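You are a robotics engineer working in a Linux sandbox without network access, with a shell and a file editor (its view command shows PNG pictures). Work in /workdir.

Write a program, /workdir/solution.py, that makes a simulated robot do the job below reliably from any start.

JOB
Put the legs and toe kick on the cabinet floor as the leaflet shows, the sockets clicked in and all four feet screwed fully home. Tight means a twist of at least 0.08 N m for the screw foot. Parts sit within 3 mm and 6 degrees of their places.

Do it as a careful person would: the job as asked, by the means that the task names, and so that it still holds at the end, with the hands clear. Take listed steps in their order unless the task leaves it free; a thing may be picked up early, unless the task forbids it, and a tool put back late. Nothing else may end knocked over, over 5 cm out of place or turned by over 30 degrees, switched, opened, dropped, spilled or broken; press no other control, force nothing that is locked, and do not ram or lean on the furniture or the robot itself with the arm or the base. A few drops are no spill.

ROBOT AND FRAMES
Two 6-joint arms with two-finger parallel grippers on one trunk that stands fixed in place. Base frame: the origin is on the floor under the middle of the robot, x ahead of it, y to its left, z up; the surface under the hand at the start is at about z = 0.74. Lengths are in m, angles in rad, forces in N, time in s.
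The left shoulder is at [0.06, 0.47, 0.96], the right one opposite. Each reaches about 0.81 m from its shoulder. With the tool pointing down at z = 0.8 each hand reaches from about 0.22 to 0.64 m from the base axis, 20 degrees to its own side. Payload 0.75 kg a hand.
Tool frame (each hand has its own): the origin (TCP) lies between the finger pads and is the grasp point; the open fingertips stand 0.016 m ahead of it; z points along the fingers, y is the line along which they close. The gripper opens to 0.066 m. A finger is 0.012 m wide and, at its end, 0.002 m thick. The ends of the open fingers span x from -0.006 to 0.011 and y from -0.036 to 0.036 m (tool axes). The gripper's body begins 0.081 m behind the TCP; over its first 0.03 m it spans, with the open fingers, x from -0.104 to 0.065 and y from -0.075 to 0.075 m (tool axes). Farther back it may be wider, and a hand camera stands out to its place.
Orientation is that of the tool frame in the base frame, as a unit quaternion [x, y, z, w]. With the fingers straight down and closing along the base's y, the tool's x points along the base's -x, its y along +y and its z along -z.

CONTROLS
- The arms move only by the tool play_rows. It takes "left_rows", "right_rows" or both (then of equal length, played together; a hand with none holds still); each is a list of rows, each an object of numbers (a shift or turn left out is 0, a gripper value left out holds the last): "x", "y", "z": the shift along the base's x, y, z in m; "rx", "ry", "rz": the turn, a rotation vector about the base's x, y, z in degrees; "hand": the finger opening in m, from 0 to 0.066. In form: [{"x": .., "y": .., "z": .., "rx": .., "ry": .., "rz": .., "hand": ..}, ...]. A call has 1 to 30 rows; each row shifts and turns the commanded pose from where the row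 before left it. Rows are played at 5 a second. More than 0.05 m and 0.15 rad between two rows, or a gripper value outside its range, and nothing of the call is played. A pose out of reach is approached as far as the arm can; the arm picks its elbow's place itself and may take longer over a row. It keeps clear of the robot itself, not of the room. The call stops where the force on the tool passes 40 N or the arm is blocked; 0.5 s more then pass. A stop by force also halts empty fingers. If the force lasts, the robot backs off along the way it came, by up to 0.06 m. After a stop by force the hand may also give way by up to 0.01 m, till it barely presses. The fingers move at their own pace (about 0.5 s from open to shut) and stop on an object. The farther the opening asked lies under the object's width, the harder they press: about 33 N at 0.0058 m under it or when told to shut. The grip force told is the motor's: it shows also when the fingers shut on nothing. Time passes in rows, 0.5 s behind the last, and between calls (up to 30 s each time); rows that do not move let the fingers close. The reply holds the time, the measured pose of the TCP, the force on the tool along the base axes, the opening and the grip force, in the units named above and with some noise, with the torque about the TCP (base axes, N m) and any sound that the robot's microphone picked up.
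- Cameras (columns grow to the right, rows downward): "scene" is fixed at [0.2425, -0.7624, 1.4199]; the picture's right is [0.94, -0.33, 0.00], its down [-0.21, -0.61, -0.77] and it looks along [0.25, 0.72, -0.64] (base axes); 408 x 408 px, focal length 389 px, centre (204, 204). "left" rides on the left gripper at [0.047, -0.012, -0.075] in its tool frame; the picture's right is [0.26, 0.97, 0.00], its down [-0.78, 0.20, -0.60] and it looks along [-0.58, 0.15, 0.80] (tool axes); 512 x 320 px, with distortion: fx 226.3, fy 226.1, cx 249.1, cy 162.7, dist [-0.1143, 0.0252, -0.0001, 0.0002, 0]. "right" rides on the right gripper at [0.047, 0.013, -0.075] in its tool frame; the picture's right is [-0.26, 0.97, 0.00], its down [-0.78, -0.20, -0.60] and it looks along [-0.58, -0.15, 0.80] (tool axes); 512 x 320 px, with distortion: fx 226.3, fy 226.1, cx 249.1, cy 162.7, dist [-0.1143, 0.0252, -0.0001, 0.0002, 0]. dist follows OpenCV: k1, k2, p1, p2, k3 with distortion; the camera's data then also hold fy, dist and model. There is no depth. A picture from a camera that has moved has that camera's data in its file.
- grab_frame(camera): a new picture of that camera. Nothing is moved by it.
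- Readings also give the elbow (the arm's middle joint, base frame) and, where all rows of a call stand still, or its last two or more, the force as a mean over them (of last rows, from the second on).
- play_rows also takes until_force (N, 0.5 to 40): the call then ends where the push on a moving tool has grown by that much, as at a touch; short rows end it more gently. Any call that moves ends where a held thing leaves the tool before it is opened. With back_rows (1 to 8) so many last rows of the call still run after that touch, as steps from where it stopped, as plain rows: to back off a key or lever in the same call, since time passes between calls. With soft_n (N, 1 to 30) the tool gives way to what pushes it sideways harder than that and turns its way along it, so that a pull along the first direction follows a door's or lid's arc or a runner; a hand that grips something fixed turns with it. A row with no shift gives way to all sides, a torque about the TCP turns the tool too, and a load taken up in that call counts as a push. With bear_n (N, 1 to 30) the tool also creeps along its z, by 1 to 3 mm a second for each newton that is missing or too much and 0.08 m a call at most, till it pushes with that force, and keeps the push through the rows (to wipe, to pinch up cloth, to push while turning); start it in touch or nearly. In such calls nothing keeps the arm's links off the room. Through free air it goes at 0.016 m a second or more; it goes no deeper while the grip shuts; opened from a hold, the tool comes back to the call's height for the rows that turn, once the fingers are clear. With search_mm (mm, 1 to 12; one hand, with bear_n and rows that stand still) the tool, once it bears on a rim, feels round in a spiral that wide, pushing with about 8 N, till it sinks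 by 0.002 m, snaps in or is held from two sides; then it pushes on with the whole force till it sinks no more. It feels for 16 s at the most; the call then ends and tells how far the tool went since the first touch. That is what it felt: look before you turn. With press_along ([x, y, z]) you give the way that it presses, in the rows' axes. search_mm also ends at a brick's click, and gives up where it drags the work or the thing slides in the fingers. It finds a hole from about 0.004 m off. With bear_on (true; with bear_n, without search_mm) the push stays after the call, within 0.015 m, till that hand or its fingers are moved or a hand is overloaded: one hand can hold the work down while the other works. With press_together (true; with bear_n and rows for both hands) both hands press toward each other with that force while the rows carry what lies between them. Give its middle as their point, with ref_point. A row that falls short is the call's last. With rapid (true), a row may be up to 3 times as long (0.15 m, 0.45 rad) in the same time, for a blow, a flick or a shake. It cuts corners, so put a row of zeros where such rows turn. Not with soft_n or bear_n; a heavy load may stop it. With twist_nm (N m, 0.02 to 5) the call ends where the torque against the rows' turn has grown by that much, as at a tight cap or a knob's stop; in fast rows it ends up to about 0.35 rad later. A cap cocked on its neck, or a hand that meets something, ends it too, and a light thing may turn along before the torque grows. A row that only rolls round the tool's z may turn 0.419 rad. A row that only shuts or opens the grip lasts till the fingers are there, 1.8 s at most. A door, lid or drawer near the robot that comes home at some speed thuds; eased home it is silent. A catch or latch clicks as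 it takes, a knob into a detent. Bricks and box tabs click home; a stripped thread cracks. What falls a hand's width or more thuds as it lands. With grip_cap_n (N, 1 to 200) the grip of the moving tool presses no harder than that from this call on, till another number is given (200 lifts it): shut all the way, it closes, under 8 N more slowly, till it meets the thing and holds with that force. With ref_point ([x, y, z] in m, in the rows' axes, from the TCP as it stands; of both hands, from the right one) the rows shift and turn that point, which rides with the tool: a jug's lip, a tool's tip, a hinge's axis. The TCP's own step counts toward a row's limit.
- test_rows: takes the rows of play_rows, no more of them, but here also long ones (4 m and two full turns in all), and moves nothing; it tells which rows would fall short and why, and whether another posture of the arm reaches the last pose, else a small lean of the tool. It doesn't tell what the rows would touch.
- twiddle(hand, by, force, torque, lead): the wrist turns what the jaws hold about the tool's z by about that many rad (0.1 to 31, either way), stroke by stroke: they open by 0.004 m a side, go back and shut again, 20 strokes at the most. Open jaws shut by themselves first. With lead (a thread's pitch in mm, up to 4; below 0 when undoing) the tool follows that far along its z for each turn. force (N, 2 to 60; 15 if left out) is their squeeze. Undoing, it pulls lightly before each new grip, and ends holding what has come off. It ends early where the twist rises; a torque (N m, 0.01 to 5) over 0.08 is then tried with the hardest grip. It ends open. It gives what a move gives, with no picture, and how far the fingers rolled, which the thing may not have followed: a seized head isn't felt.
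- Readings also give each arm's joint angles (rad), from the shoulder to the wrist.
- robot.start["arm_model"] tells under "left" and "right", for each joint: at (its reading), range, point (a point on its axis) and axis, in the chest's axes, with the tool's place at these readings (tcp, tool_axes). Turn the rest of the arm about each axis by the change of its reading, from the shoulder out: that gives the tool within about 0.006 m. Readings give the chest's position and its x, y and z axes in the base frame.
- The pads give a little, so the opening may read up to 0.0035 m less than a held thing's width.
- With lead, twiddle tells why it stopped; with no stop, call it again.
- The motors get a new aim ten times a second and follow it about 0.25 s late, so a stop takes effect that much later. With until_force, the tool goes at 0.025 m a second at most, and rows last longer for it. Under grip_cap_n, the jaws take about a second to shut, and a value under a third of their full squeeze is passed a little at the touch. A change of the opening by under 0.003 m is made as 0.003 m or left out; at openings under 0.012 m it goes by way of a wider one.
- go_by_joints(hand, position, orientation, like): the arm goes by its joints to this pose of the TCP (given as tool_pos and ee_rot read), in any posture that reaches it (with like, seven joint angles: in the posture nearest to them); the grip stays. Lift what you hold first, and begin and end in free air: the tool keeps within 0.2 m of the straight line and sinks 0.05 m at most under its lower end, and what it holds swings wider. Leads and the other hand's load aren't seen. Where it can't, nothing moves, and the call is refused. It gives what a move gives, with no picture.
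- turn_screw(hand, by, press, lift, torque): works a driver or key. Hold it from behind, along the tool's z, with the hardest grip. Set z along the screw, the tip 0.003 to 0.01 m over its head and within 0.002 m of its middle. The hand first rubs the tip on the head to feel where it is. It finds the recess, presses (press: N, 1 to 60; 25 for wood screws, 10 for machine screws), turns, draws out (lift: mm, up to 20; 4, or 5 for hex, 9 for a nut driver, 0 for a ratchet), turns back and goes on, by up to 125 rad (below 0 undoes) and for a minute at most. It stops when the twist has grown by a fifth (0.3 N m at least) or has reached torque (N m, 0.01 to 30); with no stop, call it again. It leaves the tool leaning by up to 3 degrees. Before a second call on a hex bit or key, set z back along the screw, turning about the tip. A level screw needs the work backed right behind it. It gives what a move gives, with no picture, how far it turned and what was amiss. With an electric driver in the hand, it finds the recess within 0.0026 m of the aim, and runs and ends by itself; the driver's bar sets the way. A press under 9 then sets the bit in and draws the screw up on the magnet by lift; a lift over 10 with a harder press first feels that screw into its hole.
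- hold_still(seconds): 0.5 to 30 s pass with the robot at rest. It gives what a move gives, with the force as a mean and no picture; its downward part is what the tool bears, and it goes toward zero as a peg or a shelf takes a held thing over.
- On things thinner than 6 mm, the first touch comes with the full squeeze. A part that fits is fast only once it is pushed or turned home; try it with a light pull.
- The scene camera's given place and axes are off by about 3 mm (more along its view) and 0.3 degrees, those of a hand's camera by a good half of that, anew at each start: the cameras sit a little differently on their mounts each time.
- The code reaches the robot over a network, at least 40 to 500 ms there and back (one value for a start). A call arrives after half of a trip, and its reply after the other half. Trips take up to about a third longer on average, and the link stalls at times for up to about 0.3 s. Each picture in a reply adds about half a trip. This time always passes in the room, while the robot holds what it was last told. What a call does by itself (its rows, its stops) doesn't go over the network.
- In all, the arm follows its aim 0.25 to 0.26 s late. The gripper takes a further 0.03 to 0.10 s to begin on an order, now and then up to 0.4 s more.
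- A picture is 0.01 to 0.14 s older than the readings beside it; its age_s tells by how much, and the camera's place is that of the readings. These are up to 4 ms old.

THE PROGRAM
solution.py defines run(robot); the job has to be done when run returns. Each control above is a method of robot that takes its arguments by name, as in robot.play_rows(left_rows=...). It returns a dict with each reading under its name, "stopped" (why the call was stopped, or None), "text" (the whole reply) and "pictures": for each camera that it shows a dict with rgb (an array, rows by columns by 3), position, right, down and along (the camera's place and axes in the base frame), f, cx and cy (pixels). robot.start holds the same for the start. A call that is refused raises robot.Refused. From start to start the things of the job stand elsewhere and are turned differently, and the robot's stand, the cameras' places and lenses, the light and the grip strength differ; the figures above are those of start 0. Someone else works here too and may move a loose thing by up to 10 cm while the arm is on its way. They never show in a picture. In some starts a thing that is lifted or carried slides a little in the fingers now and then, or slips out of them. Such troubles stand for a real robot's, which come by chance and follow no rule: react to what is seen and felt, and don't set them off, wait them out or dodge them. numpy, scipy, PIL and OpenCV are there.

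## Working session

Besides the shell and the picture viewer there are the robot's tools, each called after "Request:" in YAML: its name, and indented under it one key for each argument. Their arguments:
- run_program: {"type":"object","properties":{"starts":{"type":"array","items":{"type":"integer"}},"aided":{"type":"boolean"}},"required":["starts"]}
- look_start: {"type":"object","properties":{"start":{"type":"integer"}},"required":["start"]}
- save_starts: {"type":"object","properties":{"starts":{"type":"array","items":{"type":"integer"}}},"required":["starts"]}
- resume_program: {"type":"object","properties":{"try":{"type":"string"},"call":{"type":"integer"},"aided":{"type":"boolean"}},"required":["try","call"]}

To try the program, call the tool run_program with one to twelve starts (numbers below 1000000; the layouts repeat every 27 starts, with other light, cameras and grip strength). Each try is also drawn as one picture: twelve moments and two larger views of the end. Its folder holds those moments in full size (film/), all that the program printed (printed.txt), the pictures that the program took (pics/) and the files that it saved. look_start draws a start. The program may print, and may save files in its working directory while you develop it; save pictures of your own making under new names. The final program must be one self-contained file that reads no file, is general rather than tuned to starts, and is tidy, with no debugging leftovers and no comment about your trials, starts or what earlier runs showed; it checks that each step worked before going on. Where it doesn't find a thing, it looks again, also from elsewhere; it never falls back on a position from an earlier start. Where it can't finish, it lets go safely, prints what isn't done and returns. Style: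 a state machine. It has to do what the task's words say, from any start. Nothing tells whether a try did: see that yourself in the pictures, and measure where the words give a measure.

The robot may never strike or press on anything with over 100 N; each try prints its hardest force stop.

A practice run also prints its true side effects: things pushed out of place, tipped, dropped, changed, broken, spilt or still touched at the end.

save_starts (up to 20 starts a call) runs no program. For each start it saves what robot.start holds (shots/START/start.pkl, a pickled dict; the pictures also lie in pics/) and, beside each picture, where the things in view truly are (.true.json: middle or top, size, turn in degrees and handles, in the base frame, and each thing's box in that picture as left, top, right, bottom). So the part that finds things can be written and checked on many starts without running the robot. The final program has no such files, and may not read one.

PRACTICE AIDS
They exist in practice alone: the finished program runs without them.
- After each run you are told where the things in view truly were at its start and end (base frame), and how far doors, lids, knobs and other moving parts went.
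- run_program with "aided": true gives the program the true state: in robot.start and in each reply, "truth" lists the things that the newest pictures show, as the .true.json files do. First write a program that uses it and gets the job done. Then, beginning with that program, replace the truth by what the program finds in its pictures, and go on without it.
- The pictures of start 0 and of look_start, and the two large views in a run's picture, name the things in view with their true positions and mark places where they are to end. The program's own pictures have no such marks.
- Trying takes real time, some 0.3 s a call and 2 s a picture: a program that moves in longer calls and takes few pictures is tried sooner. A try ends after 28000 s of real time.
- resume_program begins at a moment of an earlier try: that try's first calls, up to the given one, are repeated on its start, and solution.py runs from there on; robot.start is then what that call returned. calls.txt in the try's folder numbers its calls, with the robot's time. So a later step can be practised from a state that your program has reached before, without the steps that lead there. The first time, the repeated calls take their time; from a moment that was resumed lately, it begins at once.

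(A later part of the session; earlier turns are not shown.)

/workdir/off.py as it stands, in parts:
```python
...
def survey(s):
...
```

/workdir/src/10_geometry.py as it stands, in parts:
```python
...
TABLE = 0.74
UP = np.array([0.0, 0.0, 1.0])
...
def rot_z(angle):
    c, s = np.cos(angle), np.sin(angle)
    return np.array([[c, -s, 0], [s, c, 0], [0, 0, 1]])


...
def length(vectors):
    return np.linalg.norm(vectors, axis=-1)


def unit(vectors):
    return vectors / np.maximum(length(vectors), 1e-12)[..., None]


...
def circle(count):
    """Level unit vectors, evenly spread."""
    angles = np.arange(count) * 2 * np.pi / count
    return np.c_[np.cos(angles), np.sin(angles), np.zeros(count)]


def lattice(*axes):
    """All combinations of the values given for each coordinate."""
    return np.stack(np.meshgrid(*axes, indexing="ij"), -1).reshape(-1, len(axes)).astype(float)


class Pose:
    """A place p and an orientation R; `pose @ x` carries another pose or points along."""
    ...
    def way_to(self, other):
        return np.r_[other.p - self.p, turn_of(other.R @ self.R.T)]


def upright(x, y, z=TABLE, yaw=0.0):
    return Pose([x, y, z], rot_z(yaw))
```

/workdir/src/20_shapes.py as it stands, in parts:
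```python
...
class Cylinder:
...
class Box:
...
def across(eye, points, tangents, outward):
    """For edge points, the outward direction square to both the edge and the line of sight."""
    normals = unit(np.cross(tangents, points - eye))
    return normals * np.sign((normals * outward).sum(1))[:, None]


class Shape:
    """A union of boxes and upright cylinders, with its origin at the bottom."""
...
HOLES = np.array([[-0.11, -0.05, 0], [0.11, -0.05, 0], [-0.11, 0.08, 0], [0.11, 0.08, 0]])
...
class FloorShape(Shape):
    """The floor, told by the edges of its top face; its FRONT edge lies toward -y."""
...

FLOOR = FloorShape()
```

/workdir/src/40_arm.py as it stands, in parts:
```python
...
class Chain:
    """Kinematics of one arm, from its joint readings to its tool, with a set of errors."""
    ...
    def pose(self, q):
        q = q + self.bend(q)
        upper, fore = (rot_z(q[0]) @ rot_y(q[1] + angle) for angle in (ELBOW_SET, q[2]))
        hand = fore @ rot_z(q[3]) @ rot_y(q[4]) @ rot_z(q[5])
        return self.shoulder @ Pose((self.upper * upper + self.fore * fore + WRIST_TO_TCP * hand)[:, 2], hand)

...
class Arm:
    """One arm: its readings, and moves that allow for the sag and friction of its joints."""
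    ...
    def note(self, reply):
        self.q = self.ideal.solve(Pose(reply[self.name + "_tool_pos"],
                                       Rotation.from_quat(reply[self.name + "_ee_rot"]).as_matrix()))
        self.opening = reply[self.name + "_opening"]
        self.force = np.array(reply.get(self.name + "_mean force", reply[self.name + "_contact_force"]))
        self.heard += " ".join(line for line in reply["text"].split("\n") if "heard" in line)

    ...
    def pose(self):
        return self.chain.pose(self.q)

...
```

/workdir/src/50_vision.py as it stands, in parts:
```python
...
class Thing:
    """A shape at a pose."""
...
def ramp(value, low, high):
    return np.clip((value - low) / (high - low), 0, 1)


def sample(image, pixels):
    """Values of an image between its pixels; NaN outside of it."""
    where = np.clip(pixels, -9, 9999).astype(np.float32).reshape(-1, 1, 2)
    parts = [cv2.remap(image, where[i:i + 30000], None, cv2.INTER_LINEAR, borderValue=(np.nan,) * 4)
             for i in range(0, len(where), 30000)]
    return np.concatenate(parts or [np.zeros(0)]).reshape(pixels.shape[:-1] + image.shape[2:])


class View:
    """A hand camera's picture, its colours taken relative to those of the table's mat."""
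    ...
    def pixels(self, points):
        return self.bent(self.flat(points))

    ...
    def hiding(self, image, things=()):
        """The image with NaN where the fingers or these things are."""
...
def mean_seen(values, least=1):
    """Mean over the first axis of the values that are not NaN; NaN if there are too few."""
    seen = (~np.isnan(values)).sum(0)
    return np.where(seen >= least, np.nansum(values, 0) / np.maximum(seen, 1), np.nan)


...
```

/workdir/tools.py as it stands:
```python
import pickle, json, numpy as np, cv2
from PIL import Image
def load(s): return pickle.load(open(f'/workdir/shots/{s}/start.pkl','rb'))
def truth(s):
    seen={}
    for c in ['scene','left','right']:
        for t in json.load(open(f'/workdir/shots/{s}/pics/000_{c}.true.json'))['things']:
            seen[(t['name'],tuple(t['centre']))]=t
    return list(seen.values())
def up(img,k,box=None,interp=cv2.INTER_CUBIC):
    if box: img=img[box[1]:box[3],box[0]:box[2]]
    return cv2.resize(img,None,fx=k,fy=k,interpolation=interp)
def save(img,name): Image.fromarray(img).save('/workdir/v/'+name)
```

View /workdir/v/a.png

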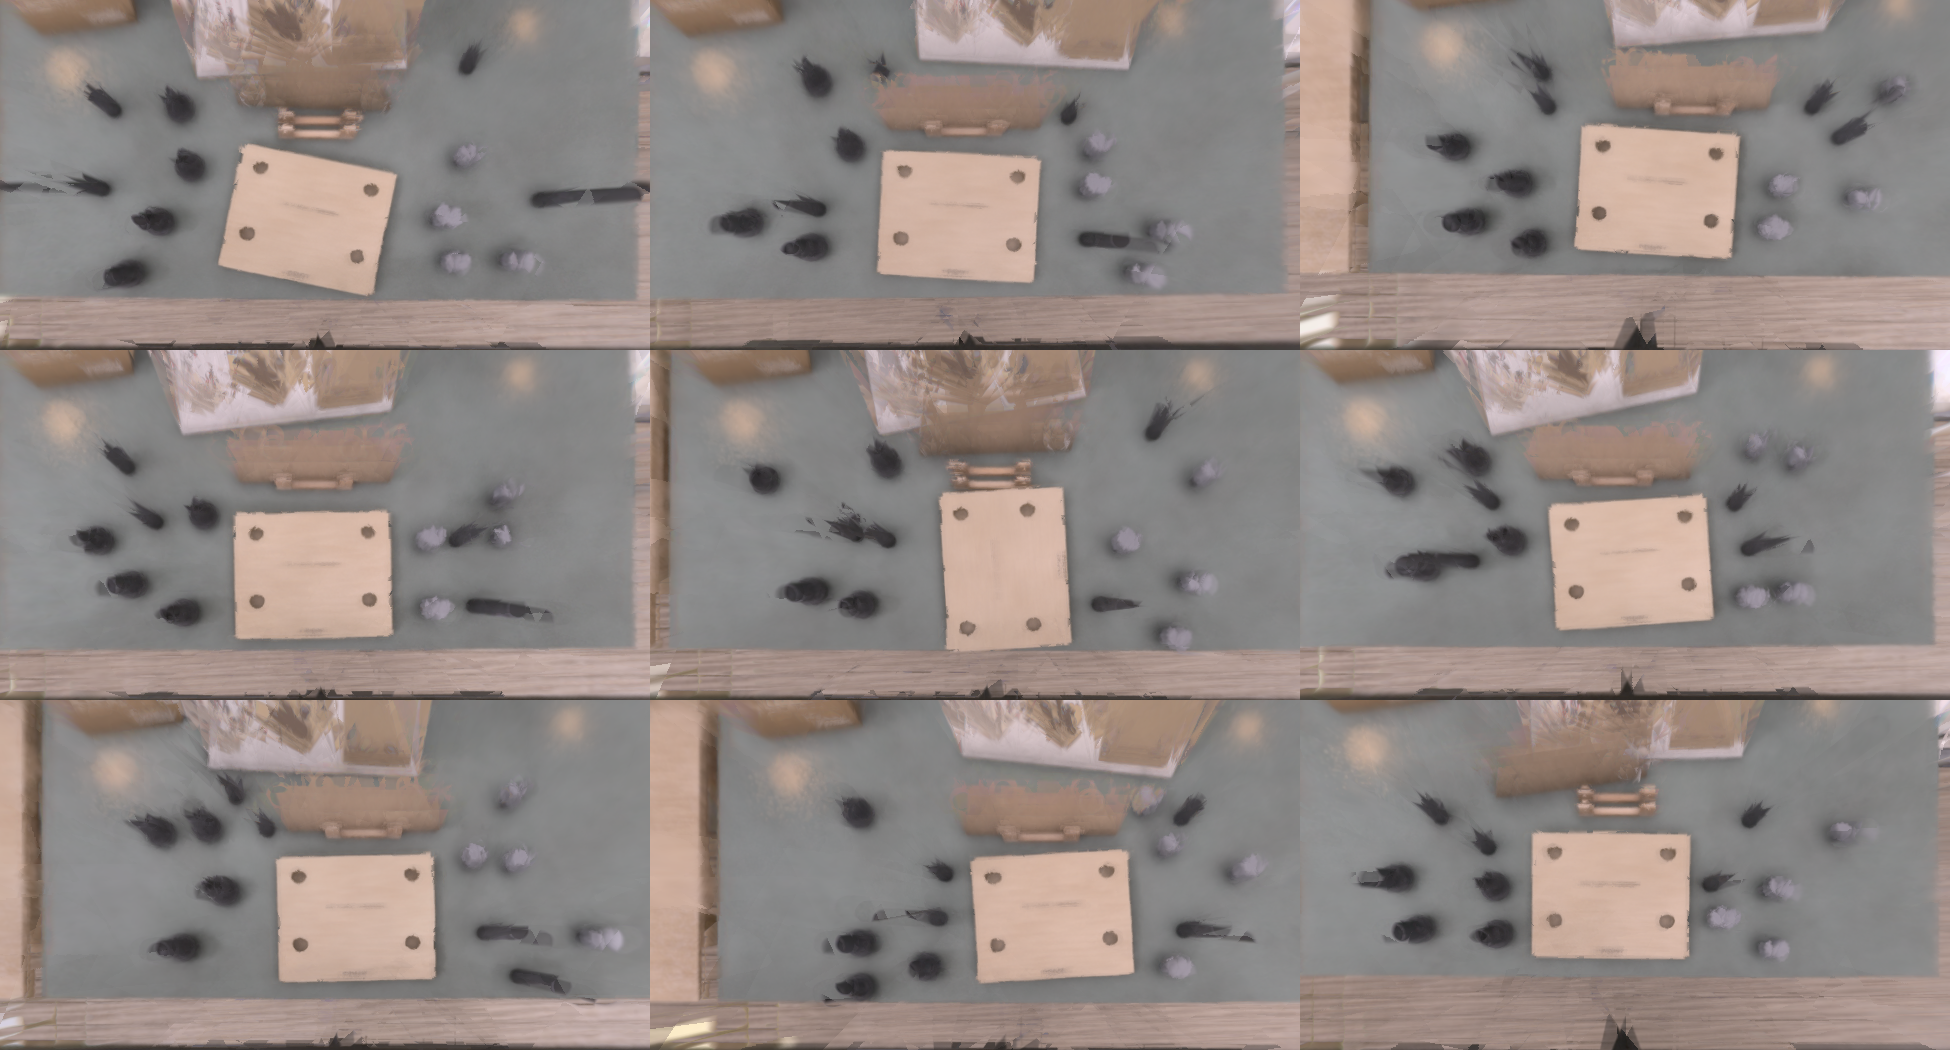

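```bash
cd /workdir; cat >> off.py <<'E'
def oldviews(run,s):
    L=pickle.load(open(run+'/log.pkl','rb')); TH=pickle.load(open('/workdir/exp/th.pkl','rb'))
    class R: start=L[0][2]
    arms={n:Arm(R,n) for n in('left','right')}; V=[]
    for n,a in arms.items():
        x,mt,mR=TH[s,n]; a.mount=Pose(mt,mR); a.chain=Chain(a.side,x[:23])
    for e in L:
        if e[0]=='grab_frame' and e[1]['camera']!='scene': v=View(arms[e[1]['camera']],e[2]['pictures'][e[1]['camera']]); v.truth=e[2].get('truth'); V.append(v)
        elif e[0] in('play_rows','go_by_joints','hold_still'):
            for a in arms.values(): a.note(e[2])
    return V
E
cat > exp/c3.py <<'E'
from off import *
V=oldviews('runs/018_start7',7); ims=[]
for i in (2,3,4,8,9):
    v=V[i]; row=[]
    for z in (.787,.792,.797):
        xs,ys=np.arange(.66,.58,-.0002),np.arange(-.20,-.28,-.0002); im=sample(v.colour,v.pixels(lattice(xs,ys,[z]))).reshape(len(xs),len(ys),3)
        im=(255*np.clip(np.nan_to_num(im)/2.4,0,1)).astype(np.uint8); im[::50]=[255,0,0]; im[:,::50]=[255,0,0]; row.append(im[:400,:400])
    ims.append(np.vstack(row))
save(np.hstack(ims),'a.png')
E
python -m exp.c3
```

```text
(no output)
```

View /workdir/v/a.png

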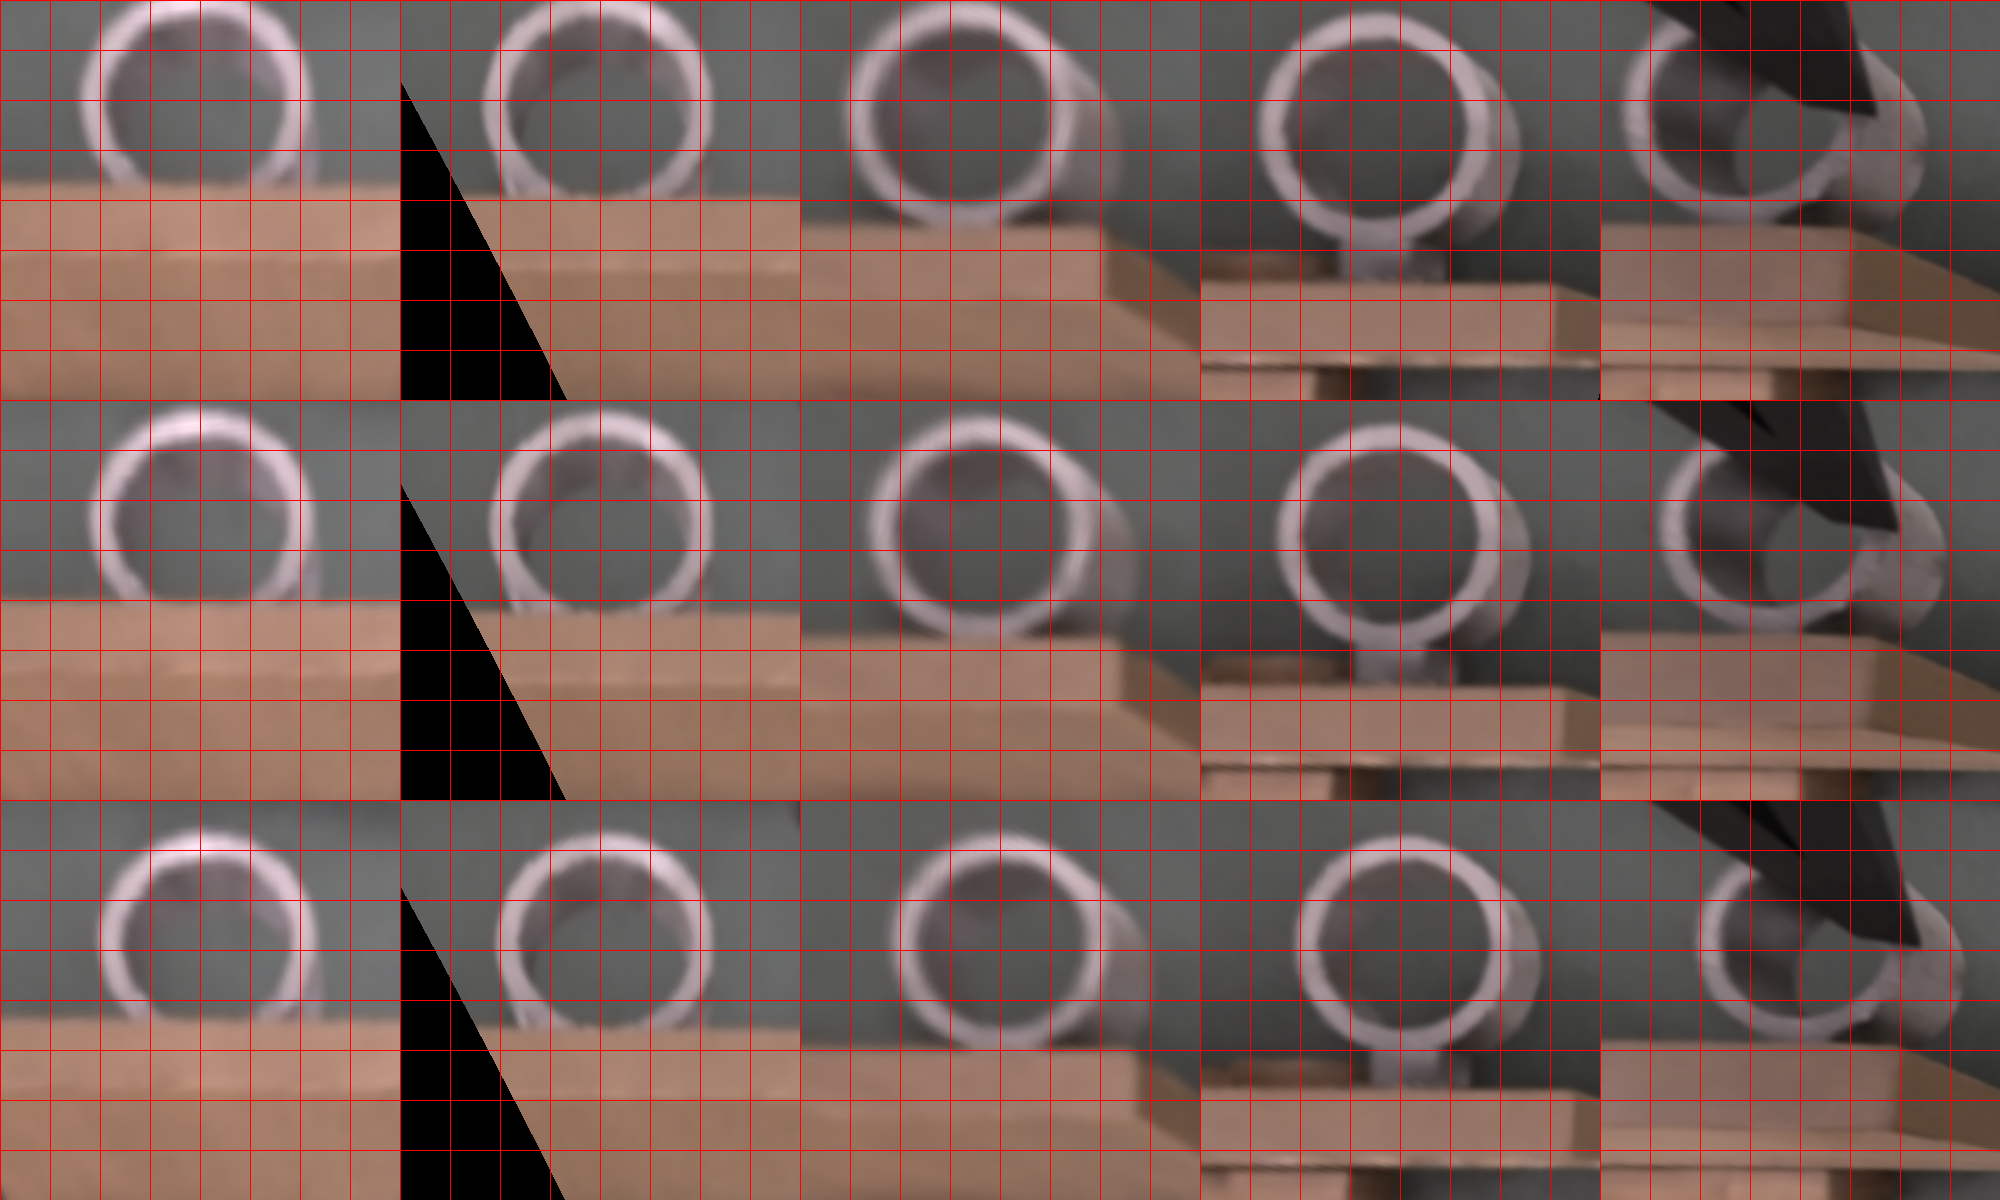

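```bash
cd /workdir; python - <<'E'
s=open('src/20_shapes.py').read()
s=s.replace('''FLOOR = FloorShape()
''','''class Part(Shape):
    """A small round part: (radius, low, high) steps along its axis, and a bore in its top."""

    def __init__(self, name, steps, bore, grip_height):
        super().__init__(name, [Cylinder(*step) for step in steps])
        self.bore, self.grip_height = bore, grip_height
        self.grip_width = 2 * steps[-1][0]

    def outline(self, eye):
        points, normals = super().outline(eye)
        if self.bore and eye[2] > self.height:
            rim = self.bore * circle(32) + self.height * UP
            points = np.vstack([points, rim])
            normals = np.vstack([normals, across(eye, rim, np.cross(UP, circle(32)), circle(32))])
        return points, normals


RING_OFFSET, RING_LOW, RING_HIGH = 0.0365, 0.044, 0.058

FLOOR = FloorShape()
SOCKET = Part("socket", [(0.014, 0, 0.010), (0.028, 0.010, 0.015), (0.020, 0.015, 0.041)], 0.0165, 0.035)
LEG = Part("leg", [(0.016, 0, 0.085)], 0.0125, 0.070)
FOOT = Part("foot", [(0.011, 0, 0.018), (0.023, 0.018, 0.034)], 0, 0.033)
KICK = Shape("toe kick", [Box([-0.152, -0.006, 0], [0.152, 0.006, 0.082])]
             + [Cylinder(0.0215, RING_LOW, RING_HIGH, x, RING_OFFSET) for x in HOLES[:2, 0]])


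''')
open('src/20_shapes.py','w').write(s)
E
cat > src/55_finders.py <<'E'
def likeness(shape, colour):
    """How much each pixel looks like that shape's material, from 0 to 1."""
    green = colour[..., 1] + 0.01
    red, blue = colour[..., 0] / green, colour[..., 2] / green
    if shape is KICK:
        return ramp(red, 1.16, 1.24) * ramp(-blue, -0.95, -0.89) * ramp(-green, -1.5, -1.3)
    if shape is FOOT:
        return ramp(blue, 1.025, 1.075) * ramp(green, 0.55, 0.7) * ramp(-green, -1.75, -1.5)
    return ramp(-green, -0.68, -0.52)


def contrast(shape, colour):
    """An image that falls where the shape's outline is crossed outward."""
    if shape is KICK:
        return colour * [1, 1, 1.5]
    if shape is FOOT:
        return 4 * (colour @ [-0.25, -0.45, 1]) / np.sqrt(np.maximum(colour[..., 1], 0.3))
    return -colour.mean(-1)


def part_scores(shape, views, others, spots):
    """For each spot, how well the pictures show the part standing there."""
    inside = np.vstack([piece.middle + circle(8) * (piece.radius - 0.003) + z * UP for piece in shape.pieces
                        if piece.radius > 0.015 for z in np.array([-1, 1]) * (piece.half - 0.002)])
    widest = max(shape.pieces, key=lambda piece: piece.radius)
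    levels = widest.middle + np.linspace(-0.8, 0.8, 3)[:, None] * widest.half * UP
    images = [view.hiding(likeness(shape, view.colour), others) for view in views]
    middle = mean_seen(np.array([sample(image, view.pixels(spots + widest.middle)) for view, image in zip(views, images)]))
    likely, scores, weights = spots[middle > 0.4], [], []
    for view, image in zip(views, images):
        aside = unit(np.cross(UP, likely - view.pose.p))[:, None] * (widest.radius + 0.005)
        outside = np.concatenate([levels + aside, levels - aside], 1)
        within, beyond = (sample(image, view.pixels(likely[:, None] + probes)).T for probes in (inside, outside))
        scores.append(mean_seen(within, len(inside) * 0.6) ** 2 - 0.7 * mean_seen(beyond, 2))
        weights.append(1 / length(likely - view.pose.p) ** 2)
    result = np.zeros(len(spots))
    weights = np.where(np.isnan(scores), 0, weights)
    result[middle > 0.4] = np.nansum(weights * scores, 0) / (weights.sum(0) + 1)
    return result


def fit_part(shape, guess, views, others=(), spread=(0.005, 0.005, 0.001), reaches=(5, 3, 2)):
    images = [view.hiding(contrast(shape, view.colour), others) for view in views]
    return Fit(shape, guess, views, images, FREE_TWISTS[:3], spread, reaches)


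def spot_parts(shape, views, others, spots, count):
    """Up to count standing parts of one kind, as (score, pose), the clearest first."""
    scores, found = part_scores(shape, views, others, spots), []
    while len(found) < count and scores.max() > 0.2:
        best = scores.argmax()
        found.append((scores[best], Pose(spots[best])))
        scores[length(spots - spots[best]) < 0.04] = 0
    return found


def fit_kick(guess, views, others=(), twists=LEVEL_TWISTS, spread=(0.01, 0.01, 0.05), reaches=(8, 5, 3, 2, 2)):
    images = [view.hiding(contrast(KICK, view.colour), others) for view in views]
    return Fit(KICK, guess, views, images, twists, spread, reaches)


def spot_kick(views, others=()):
    """Rough pose of the standing toe kick: a thin brown wall, with white rings on one side."""
    cell = 0.004
    xs, ys = np.arange(0.2, 0.8, cell), np.arange(-0.62, 0.62, cell)
    spots = lattice(xs, ys, [TABLE])
    brown = []
    for view in views:
        image = view.hiding(likeness(KICK, view.colour), others)
        brown.append(np.min([sample(image, view.pixels(spots + z * UP)) for z in (0.03, 0.078)], 0))
    brown = np.nan_to_num(mean_seen(np.array(brown)) ** 2).reshape(len(xs), len(ys)).astype(np.float32)
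    near = lattice(*[np.arange(-45, 46) * cell] * 2, [0])
    best = (-np.inf, None)
    for yaw in np.radians(np.arange(0, 180, 2)):
        beyond = (abs(near @ rot_z(yaw)) - KICK.pieces[0].half)[:, :2].max(1)
        pattern = np.select([beyond < 0, beyond < 0.016], [1, -0.2]).reshape(91, 91) / (beyond < 0).sum()
        score = cv2.filter2D(brown, -1, pattern.astype(np.float32), borderType=cv2.BORDER_CONSTANT)
        if score.max() > best[0]:
            best = (score.max(), upright(*spots[score.argmax()], yaw=yaw))
    rims = np.vstack([[x, RING_OFFSET, RING_HIGH] + 0.0195 * circle(16) for x in HOLES[:2, 0]])

    def whiteness(pose):
        colours = np.vstack([sample(view.hiding(view.colour, others), view.pixels(pose @ rims)) for view in views])
        return np.nansum(ramp(colours[:, 2], 1.2, 1.6))

    fits = [fit_kick(best[1] @ Pose([0, 0, 0], rot_z(turn)), views, others) for turn in (0, np.pi)]
    return best[0], [(f, whiteness(f.pose)) for f in fits]


E
cat > exp/c4.py <<'E'
from off import *
np.set_printoptions(precision=2)
spots=lattice(np.arange(.22,.8,.004),np.arange(-.62,.62,.004),[TABLE])
for s in map(int,sys.argv[1:]):
    V,floor,T=survey(s); t0=time.time()
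    kt=[p for n,p in T if n=='toe kick'][0]@Pose([0,-.026,0])
    sc,F=spot_kick(V); f=max(F,key=lambda f:f[0].count)[0]
    print(s,'kick %.2f'%sc,[(round(f.share,2),int(f.count),int(w)) for f,w in F],(kt.way_to(f.pose)*1e3)[[0,1,5]],'%.1fs'%(time.time()-t0))
    K=[Thing(KICK,f.pose)]
    for sh,n in((SOCKET,'leg socket'),(LEG,'cabinet leg'),(FOOT,'screw foot')):
        t0=time.time(); R=spot_parts(sh,V,K,spots,6); tp=np.array([p.p for m,p in T if m==n]); o=[]
        for sc,p in R:
            e=length(tp-p.p).min()*1e3; ff=fit_part(sh,p,V,K); o.append('%.2f/%.0f/%.1f/%.2f'%(sc,e,length(tp-ff.pose.p).min()*1e3,ff.share))
        print('   ',sh.name,len(tp),' '.join(o),'%.1fs'%(time.time()-t0))
E
python -m exp.c4 0 1 2 3 4 5 6 7 8
```

```text
0 kick 0.43 [(np.float64(0.86), 2155, 297), (np.float64(0.72), 1775, 61)] [-0.36 -0.03 -0.54] 0.8s
    socket 4 0.94/2/1.2/0.85 0.94/4/1.2/0.83 0.91/3/1.1/0.80 0.89/4/1.0/0.81 0.37/577/579.7/0.29 0.35/152/149.9/0.22 1.1s
    leg 4 0.88/1/1.9/0.85 0.84/2/1.3/0.82 0.72/2/1.1/0.84 0.72/3/0.8/0.82 0.29/184/182.6/0.20 0.26/186/186.1/0.13 0.9s
    foot 4 0.89/1/0.9/0.69 0.87/2/1.4/0.57 0.83/0/1.2/0.58 0.81/3/1.0/0.59 0.4s
1 kick 0.72 [(np.float64(0.64), 1845, 0), (np.float64(0.75), 2130, 139)] [-0.18 -1.92 -8.79] 0.8s
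    socket 4 0.97/1/1.9/0.89 0.94/2/2.8/0.82 0.94/4/3.7/0.89 0.89/4/3.7/0.85 0.43/440/439.0/0.23 0.37/131/128.3/0.25 1.0s
    leg 4 0.90/2/2.3/0.80 0.89/5/2.9/0.83 0.87/2/1.5/0.84 0.83/1/2.6/0.83 0.21/122/123.7/0.25 0.7s
    foot 4 0.81/2/1.8/0.52 0.77/3/2.3/0.57 0.72/4/2.3/0.54 0.71/2/2.5/0.53 0.4s
2 kick 0.68 [(np.float64(0.63), 1808, 0), (np.float64(0.76), 2144, 113)] [-0.35  1.69  5.8 ] 0.8s
    socket 4 0.88/4/2.1/0.72 0.88/2/1.9/0.78 0.85/4/3.1/0.70 0.83/1/3.6/0.79 0.39/618/613.6/0.22 0.34/178/172.3/0.19 1.1s
    leg 4 0.75/3/2.5/0.74 0.74/3/2.9/0.75 0.73/2/2.4/0.74 0.68/4/2.6/0.70 0.33/164/165.4/0.10 0.32/289/289.7/0.19 0.9s
    foot 4 0.90/3/1.7/0.65 0.86/2/1.7/0.70 0.85/1/2.8/0.63 0.64/4/3.5/0.53 0.4s
3 kick 0.66 [(np.float64(0.61), 1833, 0), (np.float64(0.71), 2085, 149)] [-0.02 -0.07  1.24] 0.8s
    socket 4 0.93/1/0.8/0.85 0.90/2/1.8/0.76 0.87/2/1.5/0.85 0.87/2/1.3/0.83 0.40/514/512.1/0.18 0.36/167/165.6/0.28 1.1s
    leg 4 0.85/2/0.6/0.77 0.83/2/1.0/0.82 0.76/2/1.7/0.87 0.71/1/1.4/0.67 0.23/142/137.2/0.17 0.7s
    foot 4 0.91/2/0.7/0.66 0.84/2/0.9/0.65 0.82/2/1.8/0.62 0.68/3/1.3/0.61 0.4s
4 kick 0.43 [(np.float64(0.86), 2190, 281), (np.float64(0.73), 1803, 55)] [-0.39  1.7  12.26] 0.8s
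    socket 4 0.95/4/2.8/0.88 0.94/3/3.8/0.89 0.93/3/2.5/0.77 0.93/4/2.9/0.83 0.45/145/143.2/0.18 0.36/539/538.2/0.19 1.1s
    leg 4 0.91/3/2.1/0.81 0.89/4/3.0/0.89 0.87/1/2.1/0.79 0.82/2/2.1/0.73 0.28/154/153.1/0.13 0.21/153/151.5/0.19 0.9s
    foot 4 0.87/4/2.0/0.64 0.84/2/3.1/0.61 0.75/4/2.7/0.62 0.72/5/3.3/0.58 0.4s
5 kick 0.65 [(np.float64(0.61), 1891, 0), (np.float64(0.71), 2127, 140)] [-0.3  -0.47  2.81] 0.9s
    socket 4 0.95/2/1.0/0.80 0.83/1/2.9/0.80 0.81/2/2.1/0.63 0.79/1/1.8/0.72 0.38/86/85.0/0.18 0.37/489/486.2/0.16 1.1s
    leg 4 0.85/1/1.3/0.73 0.84/1/1.3/0.76 0.74/3/1.1/0.65 0.71/1/1.6/0.67 0.21/81/78.9/0.20 0.8s
    foot 4 0.83/2/2.3/0.66 0.81/2/2.2/0.53 0.81/2/1.3/0.61 0.80/3/2.0/0.60 0.5s
6 kick 0.68 [(np.float64(0.59), 1749, 0), (np.float64(0.7), 1995, 106)] [-0.52 -1.53 -3.22] 0.9s
    socket 4 0.92/1/1.1/0.82 0.91/6/2.6/0.75 0.83/3/2.2/0.72 0.81/2/3.1/0.78 0.47/131/128.7/0.17 0.41/98/92.4/0.25 1.2s
    leg 4 0.83/2/2.2/0.70 0.77/3/1.5/0.83 0.77/0/1.9/0.82 0.74/1/1.8/0.71 0.21/140/140.6/0.13 0.20/300/298.1/0.17 0.9s
    foot 4 0.88/3/1.8/0.64 0.83/2/2.4/0.55 0.82/2/2.9/0.61 0.76/4/2.7/0.50 0.4s
7 kick 0.69 [(np.float64(0.62), 1968, 3), (np.float64(0.78), 2356, 143)] [-0.49 -1.25 -7.34] 0.8s
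    socket 4 0.92/2/2.7/0.80 0.92/2/3.4/0.78 0.91/3/3.2/0.81 0.89/5/2.9/0.74 0.40/600/597.3/0.16 0.40/186/190.0/0.18 1.1s
    leg 4 0.89/3/1.3/0.74 0.84/5/1.9/0.74 0.83/1/2.7/0.83 0.80/1/2.4/0.85 0.29/191/190.9/0.26 0.26/148/149.3/0.21 0.9s
    foot 4 0.83/3/2.1/0.61 0.83/3/4.0/0.57 0.82/1/2.5/0.67 0.76/1/2.1/0.66 0.4s
8 kick 0.43 [(np.float64(0.88), 2112, 301), (np.float64(0.7), 1740, 5)] [-0.54  2.01  8.93] 0.9s
    socket 4 0.98/1/1.4/0.88 0.96/3/1.4/0.82 0.89/3/1.8/0.87 0.88/5/2.3/0.85 0.41/151/148.6/0.21 0.35/533/530.8/0.19 1.1s
    leg 4 0.90/4/2.5/0.83 0.89/4/4.0/0.86 0.88/2/1.2/0.79 0.82/4/2.1/0.80 0.20/136/138.6/0.24 0.20/71/72.0/0.15 0.9s
    foot 4 0.86/5/3.9/0.58 0.82/1/2.5/0.65 0.81/4/2.8/0.63 0.72/2/2.8/0.58 0.4s
```

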